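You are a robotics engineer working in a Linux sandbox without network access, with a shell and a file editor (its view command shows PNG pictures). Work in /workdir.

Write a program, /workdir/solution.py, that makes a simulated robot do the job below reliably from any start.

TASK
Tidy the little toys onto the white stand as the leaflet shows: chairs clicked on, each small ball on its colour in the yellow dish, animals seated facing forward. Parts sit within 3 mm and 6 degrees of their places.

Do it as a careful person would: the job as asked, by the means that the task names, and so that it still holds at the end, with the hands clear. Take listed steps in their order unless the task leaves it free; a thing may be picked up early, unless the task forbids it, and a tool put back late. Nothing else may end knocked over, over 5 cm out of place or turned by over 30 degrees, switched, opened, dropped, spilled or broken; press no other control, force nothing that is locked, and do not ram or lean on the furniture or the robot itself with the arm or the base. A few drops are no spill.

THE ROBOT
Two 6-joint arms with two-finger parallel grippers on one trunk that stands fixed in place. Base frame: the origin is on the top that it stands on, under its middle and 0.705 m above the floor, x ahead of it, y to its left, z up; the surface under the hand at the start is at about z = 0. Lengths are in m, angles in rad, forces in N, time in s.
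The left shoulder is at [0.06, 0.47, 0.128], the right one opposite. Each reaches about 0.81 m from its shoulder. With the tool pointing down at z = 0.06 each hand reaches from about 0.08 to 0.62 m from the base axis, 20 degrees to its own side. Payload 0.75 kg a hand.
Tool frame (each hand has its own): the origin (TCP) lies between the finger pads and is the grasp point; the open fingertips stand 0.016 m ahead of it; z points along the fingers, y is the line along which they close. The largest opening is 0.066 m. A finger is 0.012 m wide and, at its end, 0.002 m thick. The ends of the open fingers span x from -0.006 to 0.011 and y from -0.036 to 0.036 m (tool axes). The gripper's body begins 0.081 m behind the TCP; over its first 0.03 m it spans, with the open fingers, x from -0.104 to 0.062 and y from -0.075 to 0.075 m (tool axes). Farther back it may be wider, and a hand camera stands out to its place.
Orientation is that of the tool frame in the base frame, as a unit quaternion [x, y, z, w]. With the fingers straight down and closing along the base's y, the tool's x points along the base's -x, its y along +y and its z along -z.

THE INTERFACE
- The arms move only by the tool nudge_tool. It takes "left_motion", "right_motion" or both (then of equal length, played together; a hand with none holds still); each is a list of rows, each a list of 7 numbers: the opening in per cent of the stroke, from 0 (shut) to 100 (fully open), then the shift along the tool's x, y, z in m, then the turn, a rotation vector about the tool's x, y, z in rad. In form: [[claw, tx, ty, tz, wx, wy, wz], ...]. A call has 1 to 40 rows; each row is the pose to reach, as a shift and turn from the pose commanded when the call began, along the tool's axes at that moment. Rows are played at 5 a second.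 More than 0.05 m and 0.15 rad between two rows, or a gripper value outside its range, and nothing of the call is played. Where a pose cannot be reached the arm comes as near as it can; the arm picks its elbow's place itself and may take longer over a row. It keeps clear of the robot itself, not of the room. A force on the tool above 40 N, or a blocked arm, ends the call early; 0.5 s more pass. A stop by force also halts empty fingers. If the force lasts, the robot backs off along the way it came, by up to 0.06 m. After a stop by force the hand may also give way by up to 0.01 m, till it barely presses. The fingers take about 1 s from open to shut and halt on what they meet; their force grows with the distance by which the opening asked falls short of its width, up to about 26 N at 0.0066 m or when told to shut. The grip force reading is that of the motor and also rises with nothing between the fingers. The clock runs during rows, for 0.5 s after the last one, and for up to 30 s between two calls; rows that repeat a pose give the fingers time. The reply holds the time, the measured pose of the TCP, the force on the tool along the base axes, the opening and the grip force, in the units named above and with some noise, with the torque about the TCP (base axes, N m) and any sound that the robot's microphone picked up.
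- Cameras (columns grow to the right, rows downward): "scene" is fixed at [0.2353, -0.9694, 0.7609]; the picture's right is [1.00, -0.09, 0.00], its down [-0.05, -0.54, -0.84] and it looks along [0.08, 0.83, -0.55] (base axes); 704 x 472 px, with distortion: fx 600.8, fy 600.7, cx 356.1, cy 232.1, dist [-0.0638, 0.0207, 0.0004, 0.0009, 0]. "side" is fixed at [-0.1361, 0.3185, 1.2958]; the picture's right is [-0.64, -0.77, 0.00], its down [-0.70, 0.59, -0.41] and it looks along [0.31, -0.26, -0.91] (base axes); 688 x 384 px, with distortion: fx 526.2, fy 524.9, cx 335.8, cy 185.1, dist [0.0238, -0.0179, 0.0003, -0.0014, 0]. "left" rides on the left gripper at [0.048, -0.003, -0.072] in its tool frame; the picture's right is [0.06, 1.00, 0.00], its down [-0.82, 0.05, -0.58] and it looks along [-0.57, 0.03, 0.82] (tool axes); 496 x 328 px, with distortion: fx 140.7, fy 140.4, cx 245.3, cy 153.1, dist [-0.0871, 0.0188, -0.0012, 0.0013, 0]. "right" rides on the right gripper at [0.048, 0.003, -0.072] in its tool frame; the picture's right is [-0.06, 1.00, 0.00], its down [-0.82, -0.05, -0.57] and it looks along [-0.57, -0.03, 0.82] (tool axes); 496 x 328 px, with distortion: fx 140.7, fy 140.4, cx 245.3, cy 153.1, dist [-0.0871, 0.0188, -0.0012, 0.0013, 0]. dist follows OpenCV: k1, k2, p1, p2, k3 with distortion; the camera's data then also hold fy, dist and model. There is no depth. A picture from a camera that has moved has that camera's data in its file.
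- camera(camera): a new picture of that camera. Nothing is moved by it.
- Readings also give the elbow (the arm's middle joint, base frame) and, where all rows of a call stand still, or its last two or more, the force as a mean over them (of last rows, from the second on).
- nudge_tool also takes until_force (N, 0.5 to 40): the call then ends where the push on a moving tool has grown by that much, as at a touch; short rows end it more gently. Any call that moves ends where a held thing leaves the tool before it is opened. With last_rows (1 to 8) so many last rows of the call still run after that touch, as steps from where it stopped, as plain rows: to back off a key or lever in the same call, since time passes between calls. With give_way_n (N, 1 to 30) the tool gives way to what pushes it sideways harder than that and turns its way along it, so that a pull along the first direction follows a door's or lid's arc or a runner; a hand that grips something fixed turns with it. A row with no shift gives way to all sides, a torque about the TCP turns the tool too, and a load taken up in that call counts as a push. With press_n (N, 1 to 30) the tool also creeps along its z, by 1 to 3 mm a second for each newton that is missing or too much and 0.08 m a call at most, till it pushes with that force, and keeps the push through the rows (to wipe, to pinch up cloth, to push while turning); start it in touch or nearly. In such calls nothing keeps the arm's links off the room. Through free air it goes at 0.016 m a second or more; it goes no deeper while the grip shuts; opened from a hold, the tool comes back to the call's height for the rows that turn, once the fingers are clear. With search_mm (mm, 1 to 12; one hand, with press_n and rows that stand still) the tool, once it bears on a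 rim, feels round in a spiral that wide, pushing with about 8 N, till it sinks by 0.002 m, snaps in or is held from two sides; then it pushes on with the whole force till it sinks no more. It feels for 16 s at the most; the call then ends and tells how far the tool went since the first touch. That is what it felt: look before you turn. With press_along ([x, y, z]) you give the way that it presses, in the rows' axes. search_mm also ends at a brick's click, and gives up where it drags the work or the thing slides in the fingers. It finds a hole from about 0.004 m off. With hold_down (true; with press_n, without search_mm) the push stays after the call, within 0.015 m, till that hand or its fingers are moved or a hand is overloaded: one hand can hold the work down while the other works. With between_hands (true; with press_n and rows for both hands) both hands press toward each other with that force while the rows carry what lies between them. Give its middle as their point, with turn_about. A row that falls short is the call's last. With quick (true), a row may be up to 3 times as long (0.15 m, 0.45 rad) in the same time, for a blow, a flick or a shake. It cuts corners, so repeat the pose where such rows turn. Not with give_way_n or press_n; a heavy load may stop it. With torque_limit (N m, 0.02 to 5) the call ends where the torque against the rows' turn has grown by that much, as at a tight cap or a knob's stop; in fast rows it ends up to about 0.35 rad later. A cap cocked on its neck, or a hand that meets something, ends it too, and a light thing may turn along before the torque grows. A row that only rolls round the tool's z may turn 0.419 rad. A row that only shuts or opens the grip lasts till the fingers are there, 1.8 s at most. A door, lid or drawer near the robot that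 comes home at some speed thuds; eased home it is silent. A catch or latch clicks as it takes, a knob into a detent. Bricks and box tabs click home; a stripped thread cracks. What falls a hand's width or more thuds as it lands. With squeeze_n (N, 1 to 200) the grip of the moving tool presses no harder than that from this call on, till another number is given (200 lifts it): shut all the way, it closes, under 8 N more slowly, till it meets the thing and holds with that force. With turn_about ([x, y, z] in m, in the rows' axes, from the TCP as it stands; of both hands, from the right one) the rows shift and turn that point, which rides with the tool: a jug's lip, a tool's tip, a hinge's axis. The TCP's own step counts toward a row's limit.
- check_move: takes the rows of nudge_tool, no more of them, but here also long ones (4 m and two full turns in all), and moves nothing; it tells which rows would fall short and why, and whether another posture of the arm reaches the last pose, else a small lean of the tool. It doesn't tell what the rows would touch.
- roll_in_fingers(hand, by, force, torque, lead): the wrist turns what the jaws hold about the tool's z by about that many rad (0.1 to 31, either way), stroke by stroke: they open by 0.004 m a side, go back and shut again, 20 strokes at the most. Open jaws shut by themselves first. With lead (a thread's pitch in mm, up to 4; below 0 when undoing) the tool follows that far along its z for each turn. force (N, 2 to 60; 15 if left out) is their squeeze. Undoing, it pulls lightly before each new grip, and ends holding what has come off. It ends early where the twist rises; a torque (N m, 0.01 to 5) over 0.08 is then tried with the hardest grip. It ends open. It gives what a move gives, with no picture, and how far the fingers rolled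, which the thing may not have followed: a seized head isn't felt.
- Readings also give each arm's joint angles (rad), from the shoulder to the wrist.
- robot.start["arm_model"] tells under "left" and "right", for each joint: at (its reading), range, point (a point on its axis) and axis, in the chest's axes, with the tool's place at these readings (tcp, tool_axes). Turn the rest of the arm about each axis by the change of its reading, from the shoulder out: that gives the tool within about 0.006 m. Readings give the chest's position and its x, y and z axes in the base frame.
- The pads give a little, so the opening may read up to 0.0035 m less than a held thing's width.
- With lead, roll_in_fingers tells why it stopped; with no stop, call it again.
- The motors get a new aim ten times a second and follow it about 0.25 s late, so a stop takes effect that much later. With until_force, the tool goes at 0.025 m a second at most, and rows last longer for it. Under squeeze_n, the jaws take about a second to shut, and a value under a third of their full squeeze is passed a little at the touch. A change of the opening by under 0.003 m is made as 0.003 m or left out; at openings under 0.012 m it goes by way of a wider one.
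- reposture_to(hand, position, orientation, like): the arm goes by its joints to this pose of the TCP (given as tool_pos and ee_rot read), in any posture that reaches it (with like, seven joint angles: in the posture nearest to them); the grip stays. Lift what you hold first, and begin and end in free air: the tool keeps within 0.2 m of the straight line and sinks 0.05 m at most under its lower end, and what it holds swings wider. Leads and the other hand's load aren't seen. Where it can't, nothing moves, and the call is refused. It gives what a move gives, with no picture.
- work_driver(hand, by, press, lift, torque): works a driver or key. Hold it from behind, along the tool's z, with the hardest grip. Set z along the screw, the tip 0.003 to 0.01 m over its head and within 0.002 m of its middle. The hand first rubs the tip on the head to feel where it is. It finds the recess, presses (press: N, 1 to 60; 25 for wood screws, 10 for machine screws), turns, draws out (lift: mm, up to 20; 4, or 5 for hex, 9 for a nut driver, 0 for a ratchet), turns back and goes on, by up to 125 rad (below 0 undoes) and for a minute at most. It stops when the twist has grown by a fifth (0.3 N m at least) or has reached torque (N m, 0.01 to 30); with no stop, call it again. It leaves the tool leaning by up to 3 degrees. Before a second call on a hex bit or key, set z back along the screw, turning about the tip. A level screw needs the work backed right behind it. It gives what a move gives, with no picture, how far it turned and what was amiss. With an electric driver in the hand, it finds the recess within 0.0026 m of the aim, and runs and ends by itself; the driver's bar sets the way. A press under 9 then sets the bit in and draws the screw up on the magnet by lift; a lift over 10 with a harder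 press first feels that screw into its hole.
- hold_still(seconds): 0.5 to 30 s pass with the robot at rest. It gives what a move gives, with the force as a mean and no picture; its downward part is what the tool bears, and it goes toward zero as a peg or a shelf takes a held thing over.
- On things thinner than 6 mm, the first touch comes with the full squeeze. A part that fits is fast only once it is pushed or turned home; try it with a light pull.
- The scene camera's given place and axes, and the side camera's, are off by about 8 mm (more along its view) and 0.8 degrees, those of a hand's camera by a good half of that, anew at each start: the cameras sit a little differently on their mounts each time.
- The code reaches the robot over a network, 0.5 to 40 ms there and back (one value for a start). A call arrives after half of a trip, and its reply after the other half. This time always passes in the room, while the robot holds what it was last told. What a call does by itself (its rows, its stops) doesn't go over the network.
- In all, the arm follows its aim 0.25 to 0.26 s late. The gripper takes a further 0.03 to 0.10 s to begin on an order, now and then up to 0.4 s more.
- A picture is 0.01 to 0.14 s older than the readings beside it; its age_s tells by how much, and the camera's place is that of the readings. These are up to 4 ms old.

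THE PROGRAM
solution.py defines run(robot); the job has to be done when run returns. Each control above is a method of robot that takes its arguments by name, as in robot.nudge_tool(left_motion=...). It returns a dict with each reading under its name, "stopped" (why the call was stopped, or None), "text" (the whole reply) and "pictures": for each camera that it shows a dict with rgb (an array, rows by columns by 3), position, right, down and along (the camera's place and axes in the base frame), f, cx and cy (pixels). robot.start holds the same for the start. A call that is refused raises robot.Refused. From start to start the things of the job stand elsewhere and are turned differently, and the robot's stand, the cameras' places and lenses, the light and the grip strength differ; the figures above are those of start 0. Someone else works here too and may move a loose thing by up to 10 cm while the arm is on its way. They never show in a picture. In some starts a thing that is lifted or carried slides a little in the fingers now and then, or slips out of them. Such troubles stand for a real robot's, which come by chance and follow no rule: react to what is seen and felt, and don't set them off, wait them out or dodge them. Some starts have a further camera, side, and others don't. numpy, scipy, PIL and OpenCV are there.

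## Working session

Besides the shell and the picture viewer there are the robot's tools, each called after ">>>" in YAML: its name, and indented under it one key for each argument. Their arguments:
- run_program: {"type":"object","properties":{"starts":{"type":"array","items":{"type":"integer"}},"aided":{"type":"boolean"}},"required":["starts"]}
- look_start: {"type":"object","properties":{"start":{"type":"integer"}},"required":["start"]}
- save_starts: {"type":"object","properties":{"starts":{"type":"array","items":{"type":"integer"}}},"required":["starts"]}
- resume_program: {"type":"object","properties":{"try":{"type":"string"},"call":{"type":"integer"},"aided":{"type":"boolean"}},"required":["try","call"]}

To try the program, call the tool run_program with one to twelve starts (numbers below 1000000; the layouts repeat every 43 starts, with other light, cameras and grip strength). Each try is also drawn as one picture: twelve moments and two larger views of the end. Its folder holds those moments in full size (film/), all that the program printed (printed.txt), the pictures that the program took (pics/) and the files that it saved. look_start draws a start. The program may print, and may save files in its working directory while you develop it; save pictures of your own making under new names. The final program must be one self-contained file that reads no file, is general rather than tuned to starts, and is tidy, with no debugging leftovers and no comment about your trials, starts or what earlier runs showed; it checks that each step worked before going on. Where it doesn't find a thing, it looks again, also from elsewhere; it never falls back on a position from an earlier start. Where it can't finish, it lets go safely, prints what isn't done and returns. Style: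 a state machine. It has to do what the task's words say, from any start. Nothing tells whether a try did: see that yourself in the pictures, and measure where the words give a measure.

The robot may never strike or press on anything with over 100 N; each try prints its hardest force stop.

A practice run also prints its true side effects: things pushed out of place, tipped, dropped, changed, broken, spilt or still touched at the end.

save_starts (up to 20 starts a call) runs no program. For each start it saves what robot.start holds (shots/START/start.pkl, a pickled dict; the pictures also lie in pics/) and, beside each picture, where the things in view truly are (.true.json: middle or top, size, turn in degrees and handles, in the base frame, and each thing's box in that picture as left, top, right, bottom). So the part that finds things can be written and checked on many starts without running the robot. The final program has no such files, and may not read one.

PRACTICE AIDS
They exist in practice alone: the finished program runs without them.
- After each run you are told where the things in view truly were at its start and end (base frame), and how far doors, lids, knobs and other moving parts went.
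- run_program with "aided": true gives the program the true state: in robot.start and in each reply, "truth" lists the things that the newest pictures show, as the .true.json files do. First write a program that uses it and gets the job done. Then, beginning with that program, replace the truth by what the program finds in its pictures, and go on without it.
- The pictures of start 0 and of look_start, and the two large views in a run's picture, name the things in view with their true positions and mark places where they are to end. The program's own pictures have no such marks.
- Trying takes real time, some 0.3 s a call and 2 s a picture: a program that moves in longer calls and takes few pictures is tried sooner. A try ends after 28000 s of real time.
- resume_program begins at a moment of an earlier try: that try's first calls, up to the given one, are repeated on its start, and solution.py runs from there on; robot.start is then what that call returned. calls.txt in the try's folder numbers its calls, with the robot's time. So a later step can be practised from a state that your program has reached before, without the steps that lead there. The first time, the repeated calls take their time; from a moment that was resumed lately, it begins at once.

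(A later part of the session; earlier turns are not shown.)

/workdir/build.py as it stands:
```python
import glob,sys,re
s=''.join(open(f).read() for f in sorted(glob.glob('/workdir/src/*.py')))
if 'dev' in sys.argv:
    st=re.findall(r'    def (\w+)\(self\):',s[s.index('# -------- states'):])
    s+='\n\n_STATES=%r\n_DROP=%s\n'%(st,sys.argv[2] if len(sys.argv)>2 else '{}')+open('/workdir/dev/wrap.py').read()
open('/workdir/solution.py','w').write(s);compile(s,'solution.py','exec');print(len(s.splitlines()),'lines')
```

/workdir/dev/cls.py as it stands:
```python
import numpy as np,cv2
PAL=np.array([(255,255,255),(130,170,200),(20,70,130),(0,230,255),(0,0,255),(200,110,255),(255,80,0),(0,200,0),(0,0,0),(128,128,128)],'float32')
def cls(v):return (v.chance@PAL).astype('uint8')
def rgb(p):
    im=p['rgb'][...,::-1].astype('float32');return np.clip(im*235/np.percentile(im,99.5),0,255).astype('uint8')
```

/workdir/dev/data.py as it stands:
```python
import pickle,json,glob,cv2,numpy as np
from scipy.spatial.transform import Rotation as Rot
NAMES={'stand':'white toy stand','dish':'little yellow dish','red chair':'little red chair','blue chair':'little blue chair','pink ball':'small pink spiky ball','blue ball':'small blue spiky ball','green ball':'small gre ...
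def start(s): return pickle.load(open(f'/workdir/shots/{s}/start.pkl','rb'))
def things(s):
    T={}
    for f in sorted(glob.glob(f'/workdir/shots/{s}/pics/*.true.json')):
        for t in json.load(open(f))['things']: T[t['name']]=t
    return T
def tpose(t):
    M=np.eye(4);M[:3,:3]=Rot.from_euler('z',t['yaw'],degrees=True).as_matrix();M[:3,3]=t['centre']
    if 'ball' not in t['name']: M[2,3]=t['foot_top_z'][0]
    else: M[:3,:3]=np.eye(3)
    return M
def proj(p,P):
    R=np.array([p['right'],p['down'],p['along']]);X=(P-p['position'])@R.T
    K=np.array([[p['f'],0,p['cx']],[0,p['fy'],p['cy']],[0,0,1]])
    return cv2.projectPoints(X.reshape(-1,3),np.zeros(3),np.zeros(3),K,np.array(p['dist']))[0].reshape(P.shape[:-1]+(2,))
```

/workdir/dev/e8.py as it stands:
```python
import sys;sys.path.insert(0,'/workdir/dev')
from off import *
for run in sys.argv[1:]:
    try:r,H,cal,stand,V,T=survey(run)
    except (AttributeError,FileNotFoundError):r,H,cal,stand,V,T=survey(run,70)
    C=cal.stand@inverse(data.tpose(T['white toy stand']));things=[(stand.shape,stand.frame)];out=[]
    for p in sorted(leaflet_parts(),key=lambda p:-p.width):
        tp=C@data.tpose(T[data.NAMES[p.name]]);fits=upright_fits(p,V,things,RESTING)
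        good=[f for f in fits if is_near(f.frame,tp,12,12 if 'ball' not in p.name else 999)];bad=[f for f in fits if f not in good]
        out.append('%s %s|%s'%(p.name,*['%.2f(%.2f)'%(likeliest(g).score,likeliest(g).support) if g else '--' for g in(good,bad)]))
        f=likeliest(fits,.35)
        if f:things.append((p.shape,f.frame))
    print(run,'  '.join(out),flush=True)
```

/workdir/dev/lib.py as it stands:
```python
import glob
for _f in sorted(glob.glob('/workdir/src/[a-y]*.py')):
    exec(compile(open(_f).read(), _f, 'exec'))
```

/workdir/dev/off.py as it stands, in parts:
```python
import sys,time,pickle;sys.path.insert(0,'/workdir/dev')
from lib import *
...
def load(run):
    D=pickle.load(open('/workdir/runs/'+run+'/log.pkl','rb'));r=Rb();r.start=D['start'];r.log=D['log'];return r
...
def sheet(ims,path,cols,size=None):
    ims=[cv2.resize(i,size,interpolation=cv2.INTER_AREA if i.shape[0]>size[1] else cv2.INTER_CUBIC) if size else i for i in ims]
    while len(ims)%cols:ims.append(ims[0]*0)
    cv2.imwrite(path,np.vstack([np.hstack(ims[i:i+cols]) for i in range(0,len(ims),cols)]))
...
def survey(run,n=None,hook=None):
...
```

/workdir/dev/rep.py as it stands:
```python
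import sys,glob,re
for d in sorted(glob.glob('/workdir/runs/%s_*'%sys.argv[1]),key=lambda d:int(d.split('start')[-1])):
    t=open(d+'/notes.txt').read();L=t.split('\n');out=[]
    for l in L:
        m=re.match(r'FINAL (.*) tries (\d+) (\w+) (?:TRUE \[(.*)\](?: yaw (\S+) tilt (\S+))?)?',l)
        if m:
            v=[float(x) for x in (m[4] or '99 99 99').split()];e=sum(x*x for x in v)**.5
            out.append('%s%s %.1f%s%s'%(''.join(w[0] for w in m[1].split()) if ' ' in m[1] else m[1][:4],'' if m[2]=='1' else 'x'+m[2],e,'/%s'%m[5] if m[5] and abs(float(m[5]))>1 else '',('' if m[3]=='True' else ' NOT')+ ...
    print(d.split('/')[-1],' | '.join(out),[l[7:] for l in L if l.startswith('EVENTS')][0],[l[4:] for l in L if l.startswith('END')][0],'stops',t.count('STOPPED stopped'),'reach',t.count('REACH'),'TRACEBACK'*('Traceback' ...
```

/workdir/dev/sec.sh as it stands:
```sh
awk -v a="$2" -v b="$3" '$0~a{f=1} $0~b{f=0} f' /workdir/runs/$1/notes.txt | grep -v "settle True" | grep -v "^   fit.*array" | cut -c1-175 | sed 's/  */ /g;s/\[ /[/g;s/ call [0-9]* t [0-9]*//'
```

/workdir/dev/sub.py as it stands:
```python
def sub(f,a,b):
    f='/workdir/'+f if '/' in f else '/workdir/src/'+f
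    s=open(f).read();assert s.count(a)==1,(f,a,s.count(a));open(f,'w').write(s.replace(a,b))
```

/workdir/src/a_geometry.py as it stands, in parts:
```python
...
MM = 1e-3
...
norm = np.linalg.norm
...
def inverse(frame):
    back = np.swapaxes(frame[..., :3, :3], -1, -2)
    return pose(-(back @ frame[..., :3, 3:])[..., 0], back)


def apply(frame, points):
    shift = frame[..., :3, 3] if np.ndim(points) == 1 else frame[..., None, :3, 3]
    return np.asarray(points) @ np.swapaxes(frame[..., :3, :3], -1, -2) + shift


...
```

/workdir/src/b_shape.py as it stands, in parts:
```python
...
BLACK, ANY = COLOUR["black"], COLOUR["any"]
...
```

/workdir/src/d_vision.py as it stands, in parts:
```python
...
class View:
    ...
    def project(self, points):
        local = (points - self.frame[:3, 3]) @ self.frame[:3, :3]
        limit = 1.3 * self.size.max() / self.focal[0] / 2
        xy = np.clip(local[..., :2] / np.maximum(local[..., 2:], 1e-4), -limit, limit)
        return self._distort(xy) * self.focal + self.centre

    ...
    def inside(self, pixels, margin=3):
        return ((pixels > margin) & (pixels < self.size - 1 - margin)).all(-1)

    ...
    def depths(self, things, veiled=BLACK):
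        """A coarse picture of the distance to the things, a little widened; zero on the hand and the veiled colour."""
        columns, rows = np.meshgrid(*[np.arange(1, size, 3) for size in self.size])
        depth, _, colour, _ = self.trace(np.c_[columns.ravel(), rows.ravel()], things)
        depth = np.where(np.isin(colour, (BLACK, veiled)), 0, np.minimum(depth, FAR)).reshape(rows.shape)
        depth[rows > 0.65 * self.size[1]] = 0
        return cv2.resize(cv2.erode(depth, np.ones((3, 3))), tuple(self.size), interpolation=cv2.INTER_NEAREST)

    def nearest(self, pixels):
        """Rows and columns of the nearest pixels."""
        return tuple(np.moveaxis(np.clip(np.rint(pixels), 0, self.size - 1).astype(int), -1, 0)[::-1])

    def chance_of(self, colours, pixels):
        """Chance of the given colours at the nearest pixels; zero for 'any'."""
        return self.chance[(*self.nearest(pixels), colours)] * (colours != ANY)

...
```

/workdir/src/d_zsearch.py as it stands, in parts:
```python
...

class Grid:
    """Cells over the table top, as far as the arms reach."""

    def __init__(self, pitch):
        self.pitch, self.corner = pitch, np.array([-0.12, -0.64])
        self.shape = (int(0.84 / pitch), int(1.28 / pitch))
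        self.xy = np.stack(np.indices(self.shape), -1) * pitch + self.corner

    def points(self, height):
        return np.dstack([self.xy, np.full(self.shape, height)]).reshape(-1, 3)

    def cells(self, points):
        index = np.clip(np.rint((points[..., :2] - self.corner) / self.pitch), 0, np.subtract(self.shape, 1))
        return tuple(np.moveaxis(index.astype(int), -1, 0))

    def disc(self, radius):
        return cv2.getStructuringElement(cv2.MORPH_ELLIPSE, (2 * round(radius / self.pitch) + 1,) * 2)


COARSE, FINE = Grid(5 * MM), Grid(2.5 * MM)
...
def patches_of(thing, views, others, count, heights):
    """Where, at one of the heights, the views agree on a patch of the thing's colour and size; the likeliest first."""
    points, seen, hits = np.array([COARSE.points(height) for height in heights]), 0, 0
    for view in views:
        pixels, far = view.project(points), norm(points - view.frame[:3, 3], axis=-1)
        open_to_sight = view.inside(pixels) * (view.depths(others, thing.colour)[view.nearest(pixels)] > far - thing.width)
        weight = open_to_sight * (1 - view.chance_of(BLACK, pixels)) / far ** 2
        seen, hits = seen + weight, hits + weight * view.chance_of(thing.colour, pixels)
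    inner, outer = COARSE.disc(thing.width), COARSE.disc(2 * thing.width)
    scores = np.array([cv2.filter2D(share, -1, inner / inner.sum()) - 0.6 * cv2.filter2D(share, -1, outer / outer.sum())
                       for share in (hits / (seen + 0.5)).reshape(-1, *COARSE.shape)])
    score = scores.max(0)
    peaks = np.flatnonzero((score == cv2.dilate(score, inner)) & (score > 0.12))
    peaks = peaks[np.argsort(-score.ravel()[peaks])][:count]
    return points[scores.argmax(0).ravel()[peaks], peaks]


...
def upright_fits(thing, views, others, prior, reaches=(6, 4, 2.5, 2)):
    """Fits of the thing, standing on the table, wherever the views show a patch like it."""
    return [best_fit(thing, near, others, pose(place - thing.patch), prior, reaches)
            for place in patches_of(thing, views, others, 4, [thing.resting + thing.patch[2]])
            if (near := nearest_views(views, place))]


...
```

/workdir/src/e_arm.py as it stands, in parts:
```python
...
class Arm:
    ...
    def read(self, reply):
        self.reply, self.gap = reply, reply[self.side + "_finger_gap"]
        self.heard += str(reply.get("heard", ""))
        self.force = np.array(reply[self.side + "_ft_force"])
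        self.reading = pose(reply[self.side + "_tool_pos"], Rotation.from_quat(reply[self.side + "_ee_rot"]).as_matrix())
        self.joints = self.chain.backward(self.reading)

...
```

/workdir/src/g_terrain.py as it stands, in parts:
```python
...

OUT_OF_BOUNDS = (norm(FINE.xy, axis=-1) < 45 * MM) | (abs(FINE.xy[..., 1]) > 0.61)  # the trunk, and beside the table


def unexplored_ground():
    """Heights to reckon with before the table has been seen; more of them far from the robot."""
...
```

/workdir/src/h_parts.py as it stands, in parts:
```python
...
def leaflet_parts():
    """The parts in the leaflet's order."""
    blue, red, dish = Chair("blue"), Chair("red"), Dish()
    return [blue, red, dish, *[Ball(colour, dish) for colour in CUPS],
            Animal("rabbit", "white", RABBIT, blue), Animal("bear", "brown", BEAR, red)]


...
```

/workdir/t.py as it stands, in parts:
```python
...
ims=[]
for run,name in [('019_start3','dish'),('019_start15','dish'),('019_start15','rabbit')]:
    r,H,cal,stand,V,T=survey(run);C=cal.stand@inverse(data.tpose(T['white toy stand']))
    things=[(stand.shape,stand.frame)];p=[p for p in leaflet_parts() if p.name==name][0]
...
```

```bash
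cd /workdir && cat > dev/e10.py <<'E'
import sys;sys.path.insert(0,'/workdir/dev')
from off import *
ims=[]
for run,name in [('019_start3','dish'),('019_start15','dish'),('019_start15','rabbit')]:
    r,H,cal,stand,V,T=survey(run)
    C=cal.stand@inverse(data.tpose(T['white toy stand']));others=[(stand.shape,stand.frame)]
    thing=[p for p in leaflet_parts() if p.name==name][0];tp=C@data.tpose(T[data.NAMES[name]])
    heights=[thing.resting+thing.patch[2]]
    points, seen, hits = np.array([COARSE.points(height) for height in heights]), 0, 0
    for view in V:
        pixels, far = view.project(points), norm(points - view.frame[:3, 3], axis=-1)
        o = view.inside(pixels) * (view.depths(others, thing.colour)[view.nearest(pixels)] > far - thing.width)
        weight = o * (1 - view.chance_of(BLACK, pixels)) / far ** 2
        seen, hits = seen + weight, hits + weight * view.chance_of(thing.colour, pixels)
    share=(hits/(seen+.5)).reshape(COARSE.shape);cov=(seen/(seen+20)).reshape(COARSE.shape)
    im=cv2.resize((np.dstack([cov*.6,share,share])*255).astype(np.uint8),None,fx=3,fy=3,interpolation=cv2.INTER_NEAREST)
    c=COARSE.cells(apply(tp,thing.patch));cv2.circle(im,(int(c[1]*3+1),int(c[0]*3+1)),int(thing.width/.005*3),(0,0,255),1)
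    for k,p in enumerate(patches_of(thing,V,others,6,heights)):
        c=COARSE.cells(p);cv2.putText(im,str(k),(int(c[1]*3-3),int(c[0]*3+5)),0,.45,(255,0,255),2)
    print(run,name,tp[:3,3]*1e3,patches_of(thing,V,others,6,heights)*1e3)
    ims.append(im)
sheet(ims,'v/p.png',2)
E
OMP_NUM_THREADS=1 python dev/e10.py
```

```text
019_start3 dish [265.9 409.8   5. ] [[ 270.  435.   13.]
 [ 535. -305.   13.]
 [ 630. -130.   13.]]
019_start15 dish [291.9 471.2   5. ] [[ 305.  505.   13.]
 [ 540. -265.   13.]
 [ 635.  -90.   13.]]
019_start15 rabbit [454.3 -46.6   5. ] [[ 140. -465.   38.]
 [ 580. -130.   38.]
 [ 660.  385.   38.]
 [ 455.  -45.   38.]
 [ -30.  180.   38.]
 [ 580.  245.   38.]]
```

View /workdir/v/p.png

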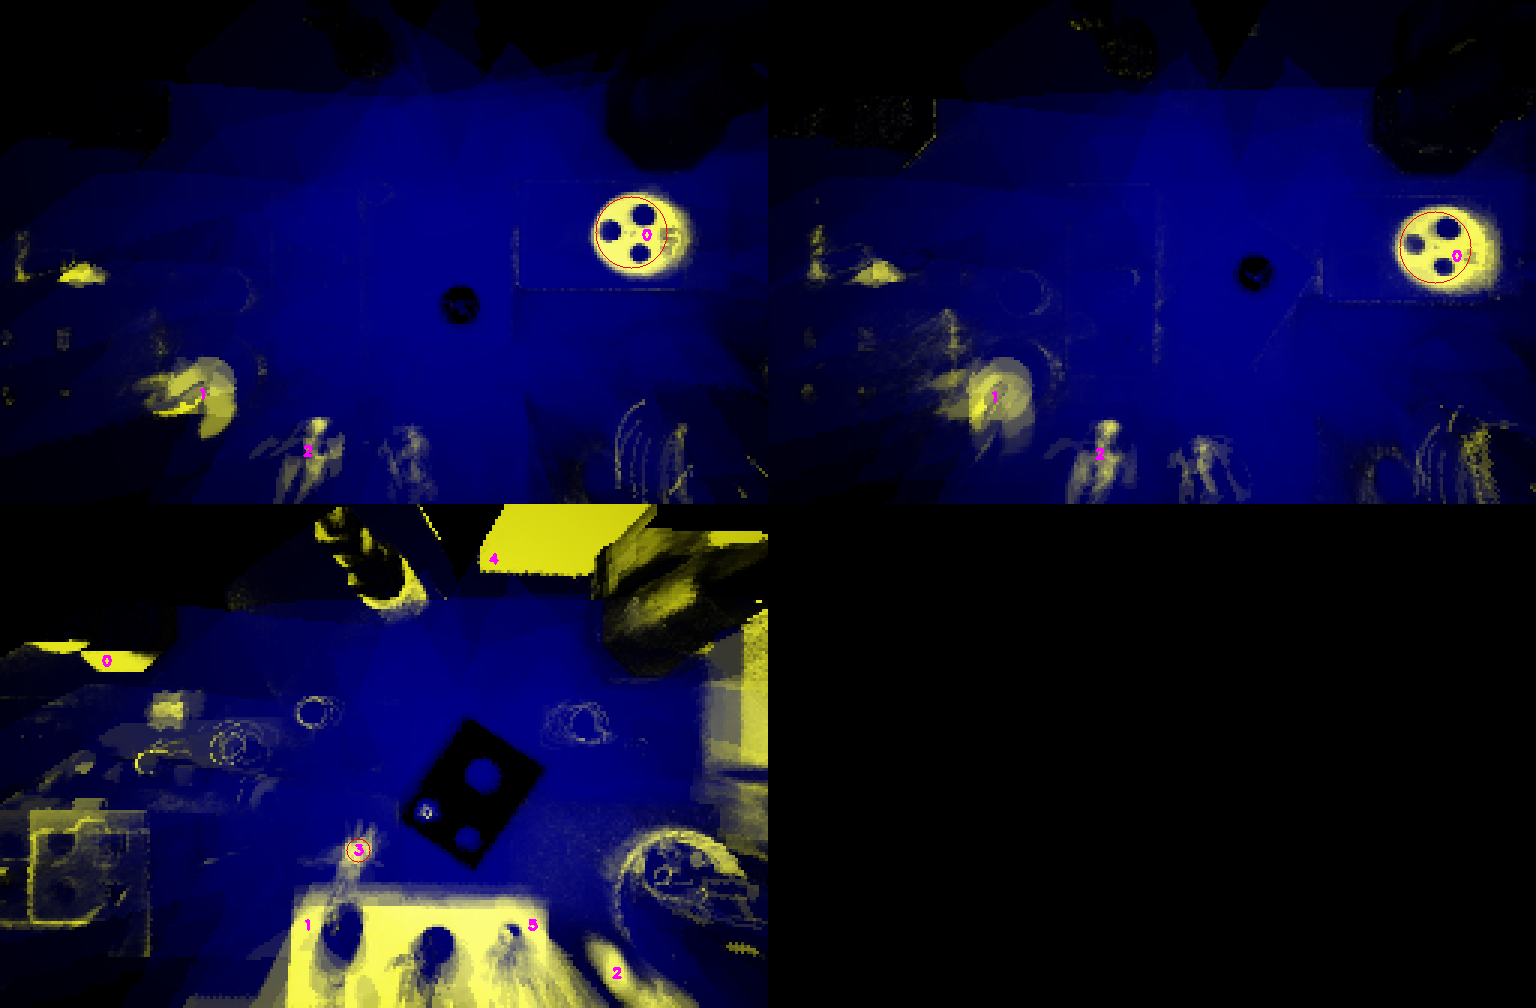

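```bash
cd /workdir && python -c "
import cv2,numpy as np
a=cv2.imread('start0/pics/000_scene.png');b=cv2.imread('start0/pics/000_side.png')
a=cv2.resize(a[100:472,0:400],None,fx=2,fy=2,interpolation=cv2.INTER_CUBIC);b=cv2.resize(b[12:384,0:400],None,fx=2,fy=2,interpolation=cv2.INTER_CUBIC)
g=lambda i:(255*(i/255.)**.6).astype(np.uint8)
cv2.imwrite('v/p.png',np.hstack([g(a),g(b)]))"; python - <<'E'
import json,glob,numpy as np
P={}
for f in glob.glob('/workdir/shots/*/pics/*.true.json'):
    d=json.load(open(f));d=d if isinstance(d,list) else d.get('things',d)
    for t in d:
        if 'centre' in t and any(k in t['name'] for k in('little','small','stand')):P.setdefault(t['name'],[]).append(t['centre'])
for k,v in P.items():
    v=np.array(v);print(k,len(v),v.min(0),v.max(0),np.minimum(*[np.hypot(v[:,0]-.06,v[:,1]-s) for s in(.47,-.47)]).max().round(3),np.minimum(*[np.hypot(v[:,0]-.06,v[:,1]-s) for s in(.47,-.47)]).min().round(3))
E
```

```text
white toy stand 184 [0.281 0.028 0.022] [0.378 0.147 0.022] 0.532 0.438
little yellow dish 184 [0.245 0.336 0.017] [0.302 0.475 0.017] 0.261 0.216
small pink spiky ball 184 [ 0.068 -0.223  0.024] [0.496 0.13  0.032] 0.615 0.263
small blue spiky ball 184 [ 0.182 -0.224  0.024] [0.488 0.075 0.03 ] 0.607 0.293
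small green spiky ball 184 [ 0.264 -0.222  0.029] [ 0.407 -0.041  0.03 ] 0.51 0.384
little brown bear 184 [ 0.197 -0.222  0.037] [0.496 0.001 0.042] 0.629 0.387
little white rabbit 184 [ 0.204 -0.218  0.047] [0.497 0.123 0.052] 0.624 0.319
little red chair 184 [0.19  0.138 0.023] [0.352 0.345 0.028] 0.381 0.286
little blue chair 184 [0.155 0.125 0.023] [0.265 0.345 0.028] 0.362 0.216
tray of little toys 184 [ 0.316 -0.172  0.007] [ 0.359 -0.071  0.007] 0.485 0.396
tray of little chairs 148 [0.24  0.285 0.007] [0.304 0.359 0.007] 0.286 0.234
```

View /workdir/v/p.png

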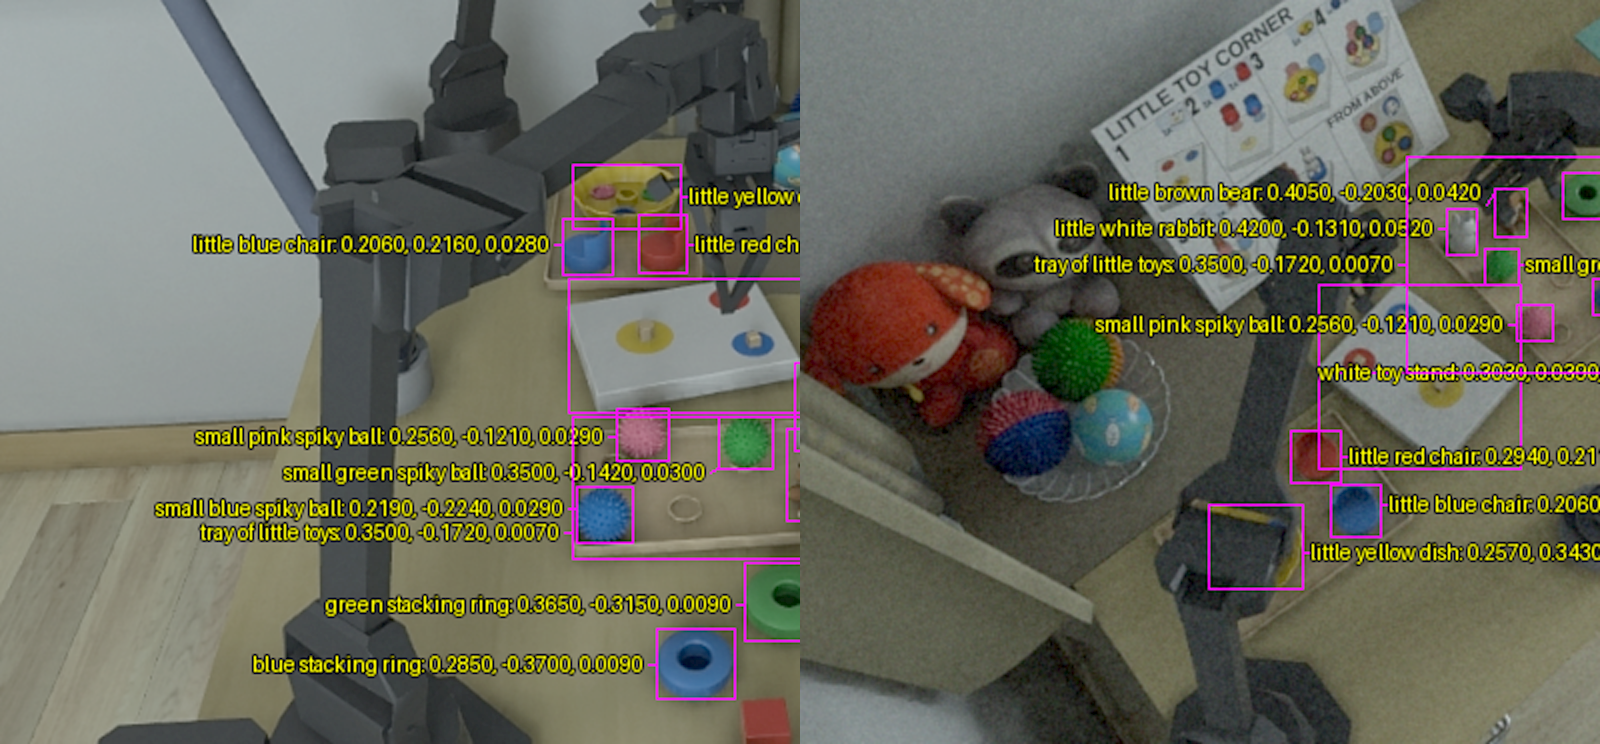

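```bash
cd /workdir && cp -r src src_v19 && python - <<'E'
import sys;sys.path.insert(0,'dev')
from sub import sub
sub('d_zsearch.py','''        self.xy = np.stack(np.indices(self.shape), -1) * pitch + self.corner
''','''        self.xy = np.stack(np.indices(self.shape), -1) * pitch + self.corner
        folded = np.dstack([self.xy[..., 0], abs(self.xy[..., 1])])
        self.range = norm(folded - SHOULDER, axis=-1)
        self.barred = (norm(self.xy, axis=-1) < 45 * MM) | (self.range < 75 * MM) | (folded[..., 1] > 0.61)
''')
sub('d_zsearch.py','''class Grid:
    """Cells over the table top, as far as the arms reach."""
''','''SHOULDER = (0.06, 0.47)


class Grid:
    """Cells over the table top, with their range from the nearer shoulder; barred are the robot and the room's sides."""
''')
sub('d_zsearch.py','''    scores = np.array([cv2.filter2D(share, -1, inner / inner.sum()) - 0.6 * cv2.filter2D(share, -1, outer / outer.sum())
                       for share in (hits / (seen + 0.5)).reshape(-1, *COARSE.shape)])
    score = scores.max(0)
''','''    shares = [cv2.morphologyEx(share, cv2.MORPH_CLOSE, COARSE.disc(thing.width / 3))
              for share in (hits / (seen + 0.5)).reshape(-1, *COARSE.shape)]
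    scores = np.array([cv2.filter2D(share, -1, inner / inner.sum()) - 0.6 * cv2.filter2D(share, -1, outer / outer.sum())
                       for share in shares])
    score = scores.max(0) * ((COARSE.range > 0.11) & (COARSE.range < 0.74) & (COARSE.xy[..., 0] > 0) & ~COARSE.barred)
''')
sub('d_zsearch.py','patches_of(thing, views, others, 4, [thing','patches_of(thing, views, others, 6, [thing')
sub('g_terrain.py','''OUT_OF_BOUNDS = (norm(FINE.xy, axis=-1) < 45 * MM) | (abs(FINE.xy[..., 1]) > 0.61)  # the trunk, and beside the table


''','')
s=open('src/g_terrain.py').read().replace('OUT_OF_BOUNDS','FINE.barred');open('src/g_terrain.py','w').write(s)
E
python build.py dev; cat dev/lib.py | head -20; (OMP_NUM_THREADS=1 python dev/e8.py 019_start3 019_start15 019_start1 019_start5 019_start7 019_start30 > /tmp/a1 &  OMP_NUM_THREADS=1 python dev/e8.py 019_start2 019_start4 019_start11 019_start23 019_start27 019_start39 >/tmp/a2; wait); cat /tmp/a1 /tmp/a2
```

```text
1700 lines
import glob
for _f in sorted(glob.glob('/workdir/src/[a-y]*.py')):
    exec(compile(open(_f).read(), _f, 'exec'))
019_start3 dish 0.69(0.84)|0.12(0.35)  blue chair 0.83(0.90)|0.31(0.48)  red chair 0.74(0.83)|0.16(0.48)  blue ball 0.68(0.75)|0.27(0.39)  pink ball 0.65(0.76)|0.12(0.96)  green ball 0.73(0.82)|0.30(0.40)  rabbit 0.52(0.70)|0.23(0.35)  bear 0.66(0.76)|0.19(0.44)
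019_start15 dish 0.64(0.84)|0.12(0.33)  blue chair 0.85(0.92)|0.41(0.55)  red chair 0.80(0.88)|0.19(0.51)  blue ball 0.76(0.83)|0.36(0.46)  pink ball 0.75(0.86)|0.13(0.87)  green ball 0.77(0.87)|0.30(0.48)  rabbit 0.51(0.72)|0.26(0.51)  bear 0.62(0.78)|0.19(0.42)
019_start1 dish 0.75(0.91)|0.07(0.25)  blue chair 0.80(0.88)|0.28(0.41)  red chair 0.83(0.91)|0.14(0.38)  blue ball 0.80(0.87)|0.27(0.38)  pink ball 0.66(0.78)|0.12(0.96)  green ball 0.80(0.92)|0.25(0.50)  rabbit 0.66(0.81)|0.23(0.36)  bear 0.52(0.73)|0.19(0.37)
019_start5 dish 0.65(0.84)|0.11(0.33)  blue chair 0.74(0.81)|0.27(0.42)  red chair 0.70(0.78)|0.15(0.53)  blue ball 0.78(0.85)|0.25(0.37)  pink ball 0.72(0.83)|0.24(0.41)  green ball 0.70(0.80)|0.33(0.43)  rabbit 0.48(0.77)|0.22(0.34)  bear 0.61(0.78)|0.17(0.41)
019_start7 dish 0.68(0.86)|0.11(0.30)  blue chair 0.88(0.95)|0.34(0.55)  red chair 0.74(0.86)|0.14(0.46)  blue ball 0.72(0.80)|0.37(0.51)  pink ball 0.71(0.80)|0.19(0.41)  green ball 0.78(0.87)|0.24(0.33)  rabbit 0.63(0.79)|0.24(0.38)  bear 0.57(0.72)|0.16(0.41)
019_start30 dish 0.70(0.87)|0.10(0.27)  blue chair 0.78(0.87)|0.28(0.45)  red chair 0.84(0.92)|0.14(0.42)  blue ball 0.80(0.88)|0.27(0.39)  pink ball 0.66(0.80)|0.14(0.93)  green ball 0.83(0.92)|0.30(0.38)  rabbit 0.72(0.85)|0.21(0.39)  bear 0.66(0.83)|0.13(0.40)
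019_start2 dish 0.67(0.84)|0.11(0.32)  blue chair 0.81(0.90)|0.33(0.48)  red chair 0.76(0.84)|0.20(0.55)  blue ball 0.78(0.86)|0.36(0.51)  pink ball 0.72(0.82)|0.13(0.49)  green ball 0.78(0.87)|0.30(0.38)  rabbit 0.58(0.75)|0.30(0.44)  bear 0.59(0.74)|0.19(0.45)
019_start4 dish 0.66(0.84)|0.10(0.31)  blue chair 0.77(0.84)|0.30(0.52)  red chair 0.77(0.86)|0.14(0.34)  blue ball 0.81(0.90)|0.29(0.40)  pink ball 0.78(0.90)|0.09(0.41)  green ball 0.78(0.87)|0.32(0.41)  rabbit 0.66(0.81)|0.23(0.37)  bear 0.59(0.78)|0.15(0.41)
019_start11 dish 0.73(0.89)|0.09(0.28)  blue chair 0.82(0.89)|0.32(0.50)  red chair 0.80(0.92)|0.15(0.52)  blue ball 0.87(0.94)|0.28(0.40)  pink ball 0.62(0.72)|0.13(0.39)  green ball 0.83(0.91)|0.23(0.30)  rabbit 0.69(0.84)|0.24(0.36)  bear 0.63(0.78)|0.14(0.37)
019_start23 dish 0.69(0.86)|0.10(0.27)  blue chair 0.83(0.91)|0.44(0.60)  red chair 0.72(0.83)|0.14(0.40)  blue ball 0.66(0.76)|0.25(0.40)  pink ball 0.80(0.88)|0.17(0.96)  green ball 0.63(0.70)|0.25(0.34)  rabbit 0.59(0.73)|0.21(0.34)  bear 0.55(0.75)|0.13(0.37)
019_start27 dish 0.65(0.83)|0.07(0.20)  blue chair 0.78(0.88)|0.28(0.49)  red chair 0.80(0.87)|0.23(0.46)  blue ball 0.79(0.87)|0.25(0.40)  pink ball 0.74(0.85)|0.08(0.47)  green ball 0.77(0.88)|0.32(0.42)  rabbit 0.63(0.79)|0.23(0.37)  bear 0.58(0.75)|0.13(0.33)
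019_start39 dish 0.70(0.88)|0.12(0.33)  blue chair 0.73(0.81)|0.29(0.49)  red chair 0.76(0.85)|0.16(0.48)  blue ball 0.70(0.76)|0.28(0.44)  pink ball 0.71(0.81)|0.21(0.44)  green ball 0.81(0.90)|0.27(0.38)  rabbit 0.67(0.86)|0.27(0.40)  bear 0.67(0.83)|0.18(0.42)
```

```bash
cd /workdir && bash dev/sec.sh 019_start5 "^PLAN red" "^PLAN dish" | head -120; cat dev/show.py
```

```text
PLAN red chair left
 grip lean 0 head 170 stopover None
APPROACH red chair left
 fit red chair sc 0.87 sup 0.94 n 127 [-1. -0.2 0. 0.2 0.1 0.2] 
 fit red chair sc 0.85 sup 0.93 n 145 [0. 0.2 0.1 -0.1 -0.1 -0.2] 
 fit red chair sc 0.87 sup 0.94 n 184 [-0.2 0.1 0.1 0.1 0.1 0.5] 
GRASP red chair left
 gap 54.0
CARRY red chair left
 fit red chair sc 0.87 sup 0.94 n 184 [-0.1 0.3 -0.1 -0.5 0. 0.1] 
LOWER red chair left
 fit red chair sc 0.48 sup 0.62 n 96 [1.6 -2.2 -2.8 -1.6 -3.5 0.4] EST [-2.7 -1. 43.6 -3.6 0.7 0.5] TRUE [-1.6 0.8 44.6] yaw 0 tilt 1
 settle False 5 [1.1 0.4 -0.2 -0.6 0.4 -0.1]
 fit red chair sc 0.53 sup 0.68 n 90 [-1.5 -1.5 -0.2 -4.4 5.3 -4.4] EST [-1.5 0.6 15.8 5.4 5.3 -4.5] TRUE [1.5 -1. 16.6] yaw -1 tilt 4
PRESS red chair left
 push from [0.1 -0.2 17.4 -0.4 -0. 0.3] to [-0.3 -3.1 11. -1.1 -0.4 0. ] f [1.2 -3.3 10.2]
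RETRY red chair left
CARRY red chair left
 fit red chair sc 0.50 sup 0.64 n 91 [-0.3 -0.4 0.1 -1.2 0.8 -0.2] 
LOWER red chair left
 fit red chair sc 0.49 sup 0.63 n 93 [0.1 0.4 0. 1.4 -0. -0.4] EST [0.3 -0. 50. 0.4 -1.7 -0.3] TRUE [-0.6 0.9 47.6] yaw 4 tilt 8
 fit red chair sc 0.50 sup 0.64 n 96 [-0.2 -0.4 -0. -1.6 0.3 0.5] EST [-0.4 0.3 16.2 -0.1 1.6 0.4] TRUE [1.4 1. 14.6] yaw 4 tilt 6
PRESS red chair left
 push from [-0.4 0.1 17.2 0.6 0. -0.1] to [-0.5 -1.1 14. -1.1 -0.1 -0.2] f [-0.4 1.8 10.3]
RETRY red chair left
CARRY red chair left
 fit red chair sc 0.45 sup 0.59 n 89 [0.3 0.1 0. 0.2 -0.8 0.4] 
LOWER red chair left
 fit red chair sc 0.49 sup 0.63 n 95 [-0.4 -0. 0.1 0.7 1.6 -1.8] EST [1.3 0.2 48.9 1.7 -0.7 -1.9] TRUE [2.4 1. 47.6] yaw 3 tilt 8
 settle False 5 [0.3 -1.2 -1.2 -0. 0.2 0.3]
 fit red chair sc 0.54 sup 0.70 n 102 [0.2 0.3 -0. -0.3 -1.4 1.8] EST [-0.9 -0.4 15. -1.3 0.2 2.1] TRUE [-0.6 0.9 12.6] yaw 5 tilt 7
PRESS red chair left
 push from [0.1 -0.3 17.6 -0.1 -0.1 0. ] to [-0.4 -3.2 10.3 -0.8 -0.3 -0.3] f [0.4 -4.1 8.5]
RETRY red chair left
CARRY red chair left
 fit red chair sc 0.50 sup 0.65 n 95 [0.1 -0.1 -0. -0.3 -0.1 -0.2] 
LOWER red chair left
 fit red chair sc 0.46 sup 0.59 n 89 [-0.2 0. 0.1 0.7 1. -1.1] EST [0.5 0.4 51.1 1.1 -0.3 -1. ] TRUE [1.4 1. 49.6] yaw 3 tilt 7
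 settle False 5 [-0.9 -0.2 -0.4 0.1 0.2 0.3]
 fit red chair sc 0.53 sup 0.67 n 93 [0.1 0.2 -0. 0.4 -0.5 0. ] EST [0.1 0.9 15.8 -0.3 -0.5 0.3] TRUE [0.4 1.9 13.6] yaw 5 tilt 7
PRESS red chair left
 push from [0.3 0.1 17. 0.5 -0.8 0.1] to [-0.2 -2.8 11.1 -1.2 -0.5 -0.5] f [1.5 -7.3 11. ]
RETRY red chair left
CARRY red chair left
 fit red chair sc 0.50 sup 0.64 n 89 [0. -0.4 -0. -1.2 -0.3 0.9] 
 to stopover [145. 0. 0.]
LOWER red chair left
 fit red chair sc 0.42 sup 0.60 n 63 [0.3 0. -1.1 1.6 0.7 -49.4] EST [-41.9 115.3 19.4 1. -1.4 -76. ] TRUE [-40.6 115.9 18.6] yaw -23 tilt 8
 push from [1.2 0.9 11.9 0. -0.1 0. ] to [-0. -0.5 2.5 -0.2 -0. -0.2] f [0.8 -4.9 2.6]
RELEASE red chair left
PLAN red chair left
 grip lean 0 head -140 stopover None
APPROACH red chair left
 MOVED 147 little red chair [0.134, 0.0, 0.077] [0.135, -0.001, 0.073] 110.0 0
 fit red chair sc 0.32 sup 0.42 n 28 [-2. -1.9 11.8 -0.1 0.6 163.4] 
 MOVED 149 little red chair [0.135, -0.001, 0.073] [0.135, 0.0, 0.122] 110.0 1
FIND red chair left
 MOVED 150 little red chair [0.135, 0.0, 0.122] [0.218, 0.418, 0.246] -170.0 2
 MOVED 160 little red chair [0.218, 0.418, 0.245] [0.438, 0.132, 0.234] -171.0 10
 MOVED 162 little red chair [0.438, 0.132, 0.234] [0.29, 0.094, 0.233] -170.0 1
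 MOVED 164 little red chair [0.29, 0.094, 0.233] [0.14, 0.097, 0.24] -170.0 1
 MOVED 166 little red chair [0.14, 0.097, 0.24] [0.177, 0.328, 0.236] -170.0 11
 MOVED 168 little red chair [0.177, 0.328, 0.236] [0.29, 0.324, 0.232] -170.0 3
 MOVED 170 little red chair [0.29, 0.324, 0.232] [0.437, 0.328, 0.235] -170.0 2
 MOVED 172 little red chair [0.437, 0.328, 0.235] [0.22, 0.419, 0.247] -170.0 1
 MOVED 180 little red chair [0.22, 0.42, 0.246] [0.572, 0.327, 0.227] -53.0 35
 MOVED 182 little red chair [0.572, 0.327, 0.227] [0.567, 0.264, 0.223] 154.0 23
 MOVED 183 little red chair [0.567, 0.264, 0.223] [0.563, 0.214, 0.24] 5.0 36
 MOVED 185 little red chair [0.563, 0.214, 0.24] [0.57, 0.218, 0.232] 163.0 33
 MOVED 186 little red chair [0.57, 0.218, 0.232] [0.588, 0.235, 0.214] -52.0 35
 found at [458.2 298. 52.4] tilt 89 {'centre': [0.588, 0.235, 0.214], 'yaw': -52.0, 'tilt': 35}
PLAN red chair left
 grip lean 0 head -140 stopover None
FIND red chair left
 MOVED 188 little red chair [0.588, 0.235, 0.214] [0.461, 0.247, 0.159] -78.0 33
 MOVED 190 little red chair [0.461, 0.247, 0.159] [0.355, 0.385, 0.176] -18.0 37
 MOVED 192 little red chair [0.355, 0.385, 0.176] [0.397, 0.393, 0.192] -179.0 26
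 MOVED 193 little red chair [0.397, 0.393, 0.192] [0.442, 0.432, 0.17] 35.0 34
 MOVED 195 little red chair [0.442, 0.432, 0.17] [0.441, 0.134, 0.235] -170.0 10
 MOVED 197 little red chair [0.441, 0.134, 0.235] [0.291, 0.096, 0.241] -170.0 1
 MOVED 199 little red chair [0.291, 0.096, 0.241] [0.141, 0.097, 0.24] -170.0 2
 MOVED 201 little red chair [0.141, 0.097, 0.24] [0.176, 0.327, 0.237] -170.0 11
 MOVED 203 little red chair [0.176, 0.327, 0.237] [0.289, 0.326, 0.231] -170.0 3
 MOVED 205 little red chair [0.289, 0.326, 0.231] [0.439, 0.329, 0.233] -170.0 2
 MOVED 207 little red chair [0.439, 0.329, 0.233] [0.222, 0.421, 0.248] -170.0 1
 MOVED 215 little red chair [0.221, 0.421, 0.247] [0.564, 0.328, 0.23] -54.0 35
 MOVED 217 little red chair [0.564, 0.328, 0.23] [0.559, 0.265, 0.221] 153.0 22
 MOVED 218 little red chair [0.559, 0.265, 0.221] [0.557, 0.218, 0.239] 5.0 37
 MOVED 220 little red chair [0.557, 0.218, 0.239] [0.566, 0.223, 0.231] 163.0 33
 MOVED 221 little red chair [0.566, 0.223, 0.231] [0.626, 0.25, 0.023] -15.0 0
Traceback (most recent call last):
 File "solution.py", line 1684, in run
 _J['state']='';j=Job(robot);_J['job']=j;j.run()
 ~~~~~^^
 File "solution.py", line 1203, in run
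 state = state()
 File "solution.py", line 1640, in g
 r=f(s)
 File "solution.py", line 1402, in find
 views, part.frame = self.look_around(place), None
 ~~~~~~~~~~~~~~~~^^^^^^^
 File "solution.py", line 1281, in look_around
 views.append(self.look_at(point, ranges, (0, 18, 35), views))
 ~~~~~~~~~~~~^^^^^^^^^^^^^^^^^^^^^^^^^^^^^^^^^^^
 File "solution.py", line 1272, in look_at
 self.travel(frames[free][cost[free].argmin()])
 ~~~~~~~~~~~^^^^^^^^^^^^^^^^^^^^^^^^^^^^^^^^^^^
 File "solution.py", line 1679, in _t
 _tr(s,goal)
 ~~~^^^^^^^^
 File "solution.py", line 1242, in travel
 hand.follow(hand.paced(route(hand, goal, self.terrain(), hand.balls()), 0.03 if hand.load is None else 0.015))
 ~~~~~~~~~~~^^^^^^^^^^^^^^^^^^^^^^^^^^^^^^^^^^^^^^^^^^^^^^^^^^^^^^^^^^^^^^^^^^^^^^^^^^^^^^^^^^^^^^^^^^^^^^^^^^^
 File "solution.py", line 853, in follow
 self.send(commands + [commands[-1]] * 2 + [path[-1] + self.bias])
 ~~~~~~~~~^^^^^^^^^^^^^^^^^^^^^^^^^^^^^^^^^^^^^^^^^^^^^^^^^^^^^^^^
 File "solution.py", line 840, in send
 self.read(self.robot.nudge_tool(**{self.side + "_motion": rows}))
 ~~~~~~~~~~~~~~~~~~~~~^^^^^^^^^^^^^^^^^^^^^^^^^^^^^^^^^
 File "solution.py", line 1618, in f
import sys;sys.path.insert(0,'/workdir/dev')
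from off import *
def show(run,a,b):
    r=load(run)
    for i in range(a-1,b):
        n,k,rep=r.log[i]
        if n=='camera':print(i+1,'camera',k['camera']);continue
        s='left' if 'left_motion' in k or k.get('hand')=='left' else 'right'
        extra=[l[:230] for l in rep['text'].split('\n') if not l.split(':')[0].replace('left_','').replace('right_','') in('clock','tool_pos','ee_rot','ft_force','moment','finger_gap','grip_force','joint angles','elbow','chest position','chest axes','mean force') and 'joints allow' not in l]
        rows=k.get(s+'_motion',[[0]])
        print(i+1,n[:5],s,len(rows),'claw %.0f'%rows[-1][0],rep['clock'],rep[s+'_tool_pos'],'gap',rep[s+'_finger_gap'],rep[s+'_grip_force'],'F',rep[s+'_ft_force'],*extra)
def pics(run,calls,path='v/p.png',cols=3):
    r=load(run);ims=[]
    for c in calls:
        while r.log[c-1][0]!='camera':c+=1
        n,k,rep=r.log[c-1];im=rgb(rep['pictures'][k['camera']]).copy();cv2.putText(im,str(c),(5,20),0,.6,(0,255,255),2);ims.append(im)
    sheet(ims,'/workdir/'+path,cols)
if __name__=='__main__':
    if sys.argv[2]=='p':pics(sys.argv[1],[int(x) for x in sys.argv[3:]])
    else:show(sys.argv[1],int(sys.argv[2]),int(sys.argv[3]))
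```

```bash
cd /workdir && python dev/show.py 019_start5 p 84 92 138 147 150 160; python dev/show.py 019_start5 138 147
```

```text
138 nudge left 7 claw 0 299.4 [0.2619, 0.0412, 0.0843] gap 0.054 31.2 F [2.3, -5.0, 0.8]
139 camera left
140 nudge left 17 claw 0 304.0 [0.1468, 0.0087, 0.0846] gap 0.054 31.8 F [0.0, -2.6, -0.5]
141 camera left
142 nudge left 14 claw 0 307.6 [0.1493, 0.0076, 0.0464] gap 0.054 32.4 F [0.2, -4.0, -0.2]
143 nudge left 9 claw 0 309.9 [0.148, 0.0061, 0.037] gap 0.054 32.1 F [0.8, -4.9, 2.6]
144 nudge left 2 claw 0 310.8 [0.1481, 0.006, 0.037] gap 0.054 32.3 F [-0.7, 2.9, -1.6]
145 nudge left 7 claw 100 313.0 [0.1482, 0.0058, 0.0373] gap 0.0659 0.0 F [0.3, 0.5, -1.8]
146 nudge left 10 claw 100 315.5 [0.1493, 0.0068, 0.0887] gap 0.0659 0.0 F [0.0, -1.9, -1.0]
147 nudge left 5 claw 100 317.2 [0.1504, 0.0064, 0.0832] gap 0.0659 0.2 F [0.7, -2.4, 0.2]
```

View /workdir/v/p.png

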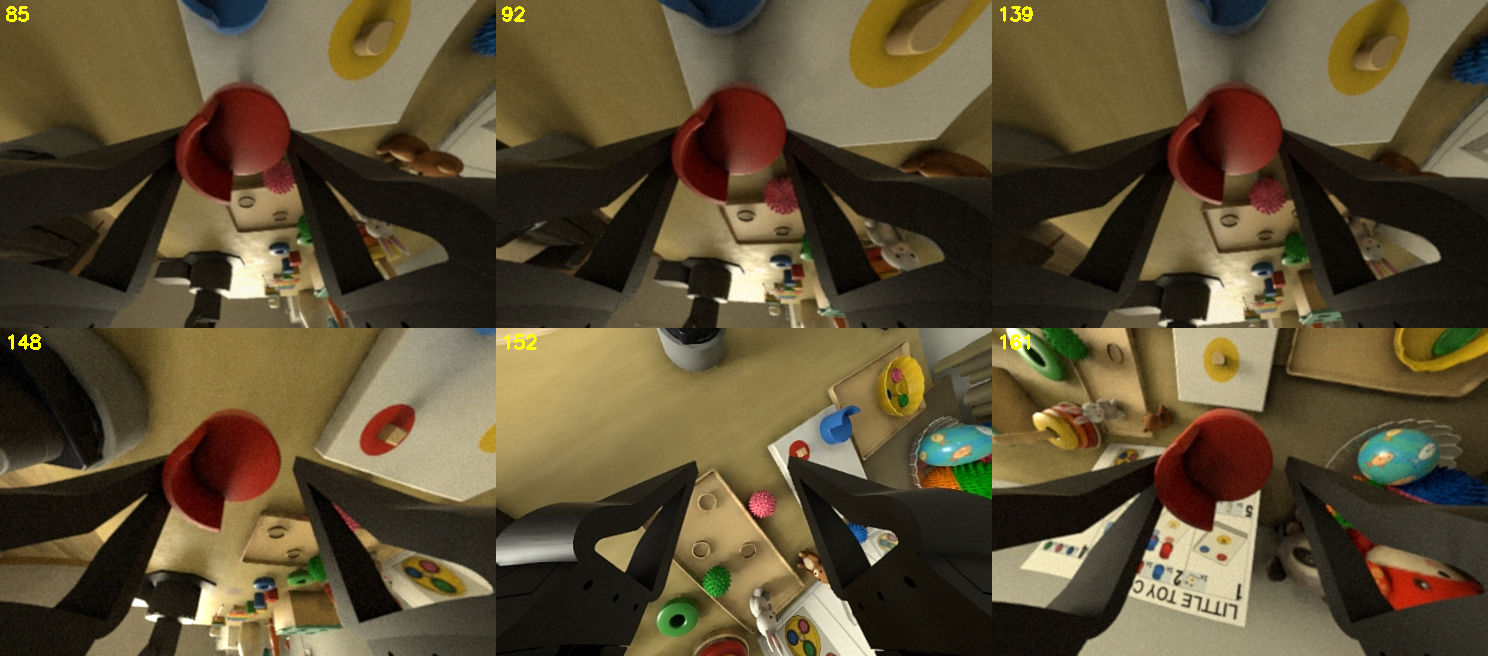

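```bash
cd /workdir && python dev/rep.py 019; for r in runs/019_* runs/018_*; do grep -A1 "^PLAN .*chair" $r/notes.txt | grep grip | awk '{printf "%s/%s ", $3,$5}'; echo; done; grep -n "COLOURS" -A14 src/b_shape.py | head -40
```

```text
019_start1 bc 0.6 | rc 0.9 | dishx2 0.8 | bb 1.2 | pb 1.3 | gb 0.2 | rabb 0.9 | bear 1.2 ['recover:dish', 'let_go:dish', 'find:dish', 'retry:dish'] real 1017 s, cpu 78 s, clock 738 stops 1 reach 0 
019_start2 bc 1.4 | rc 0.8 | dish 1.0 | bb 0.2 | pb 1.3 | gb 1.1 | rabbx3 1.9 | bear 1.2 ['retry:blue chair'] real 1004 s, cpu 59 s, clock 722 stops 0 reach 0 
019_start3 bc 1.0 | rcx3 0.9 | dishx4 0.5 | bb 1.0 | pb 0.2 | gb 0.2 | rabbx3 1.1 | bearx2 1.9 ['retry:blue chair', 'find:dish', 'recover:dish', 'find:dish', 'find:dish'] real 1461 s, cpu 112 s, clock 1044 stops 0 reach 1 
019_start4 bc 0.5 | rc 0.6 | dish 1.0 | bb 0.4 | pb 1.2 | gb 1.2 | rabb 2.4 | bear 0.8 [] real 878 s, cpu 54 s, clock 630 stops 0 reach 0 
019_start5 bc 0.8 | rcx6 426.8/-102 NOT | dishx0 304.0/-155 NOT | bbx0 117.8 NOT | pbx0 147.5 NOT | gbx0 287.7 NOT | rabbx0 361.6/105 NOT | bearx0 228.6/-129 NOT ['retry:red chair', 'retry:red chair', 'retry:red chair', 'retry:red chair', 'find:red chair', 'find:red chair'] real 1073 s, cpu 58 s, clock 548 stops 0 reach 0 TRACEBACK
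019_start7 bc 0.8 | rc 0.8 | dish 0.8 | bb 0.9 | pb 1.0 | gb 0.2 | rabbx6 1.3 | bear 1.1 [] real 1073 s, cpu 62 s, clock 795 stops 0 reach 0 
019_start11 bc 0.6 | rc 0.7 | dish 1.0 | bb 1.1 | pb 1.0 | gb 1.5 | rabbx2 1.7 | bear 0.7 [] real 1012 s, cpu 58 s, clock 741 stops 0 reach 0 
019_start15 bc 1.3 | rc 1.0 | dishx3 0.7 | bb 0.3 | pb 0.3 | gb 0.5 | rabbx4 1.4 | bear 1.2 ['find:dish', 'find:dish', 'find:rabbit', 'find:rabbit'] real 1279 s, cpu 124 s, clock 946 stops 0 reach 0 
019_start23 bc 0.5 | rc 0.5/2 | dish 1.1 | bb 1.4 | pb 1.1 | gb 1.4 | rabb 1.1 | bearx2 0.6 [] real 919 s, cpu 55 s, clock 672 stops 0 reach 0 
019_start27 bcx2 1.1 | rc 0.8/2 | dish 1.0 | bb 0.7 | pb 0.2 | gb 1.5 | rabbx3 1.1 | bearx2 1.3 ['find:blue chair', 'retry:rabbit', 'retry:rabbit', 'retry:rabbit'] real 1234 s, cpu 76 s, clock 881 stops 0 reach 0 
019_start30 bc 0.7 | rc 0.7 | dish 0.8 | bb 0.2 | pb 0.5 | gb 0.9 | rabbx3 0.6 | bear 0.9 [] real 984 s, cpu 60 s, clock 711 stops 0 reach 0 
019_start39 bc 1.1 | rc 1.1 | dish 1.1 | bb 0.5 | pb 1.5 | gb 1.0 | rabb 1.3 | bearx2 0.9 [] real 955 s, cpu 58 s, clock 712 stops 0 reach 0 
0/100 0/130 
12/-160 0/70 
0/10 0/160 
0/-50 0/20 
0/-120 0/20 
0/-90 6/50 0/20 
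0/-120 0/-110 0/-70 0/90 
0/-90 0/-80 
6/-170 0/10 
0/-70 0/170 
0/-30 0/170 0/-140 0/-140 
6/-120 0/170 
6/160 0/100 
0/-40 0/100 
0/110 0/150 
6:COLOURS = {
7-    "white": (0.0, -0.005, 0.015, 0.03, 0.02),
8-    "wood": (0.04, 0.115, 0.07, 0.17, 0.022),
9-    "brown": (0.135, 0.19, 0.25, 0.34, 0.026),
10-    "yellow": (0.07, 0.27, 0.12, 0.47, 0.032),
11-    "red": (0.38, 0.21, 0.68, 0.39, 0.04),
12-    "pink": (0.2, 0.045, 0.37, 0.12, 0.032),
13-    "blue": (-0.09, -0.18, -0.26, -0.48, 0.045),
14-    "green": (-0.25, 0.12, -0.55, 0.26, 0.055),
15-}
16:COLOUR = {name: index for index, name in enumerate([*COLOURS, "black", "any"])}
17-BLACK, ANY = COLOUR["black"], COLOUR["any"]
18-FACES = 64
19-
20-
21-def arc(radius, z, at=(0, 0), half=180.0, count=120):
22-    """Points on a level circle, up to `half` degrees to both sides of the y axis."""
23-    angle = np.linspace(-half, half, count) * DEG
24-    return np.c_[at[0] + radius * np.sin(angle), at[1] + radius * np.cos(angle), np.full(count, z)]
25-
26-
27-class Shape:
28-    """A union of coloured convex solids, with the edges that a picture can show. Built in mm."""
29-
30-    def __init__(self):
```

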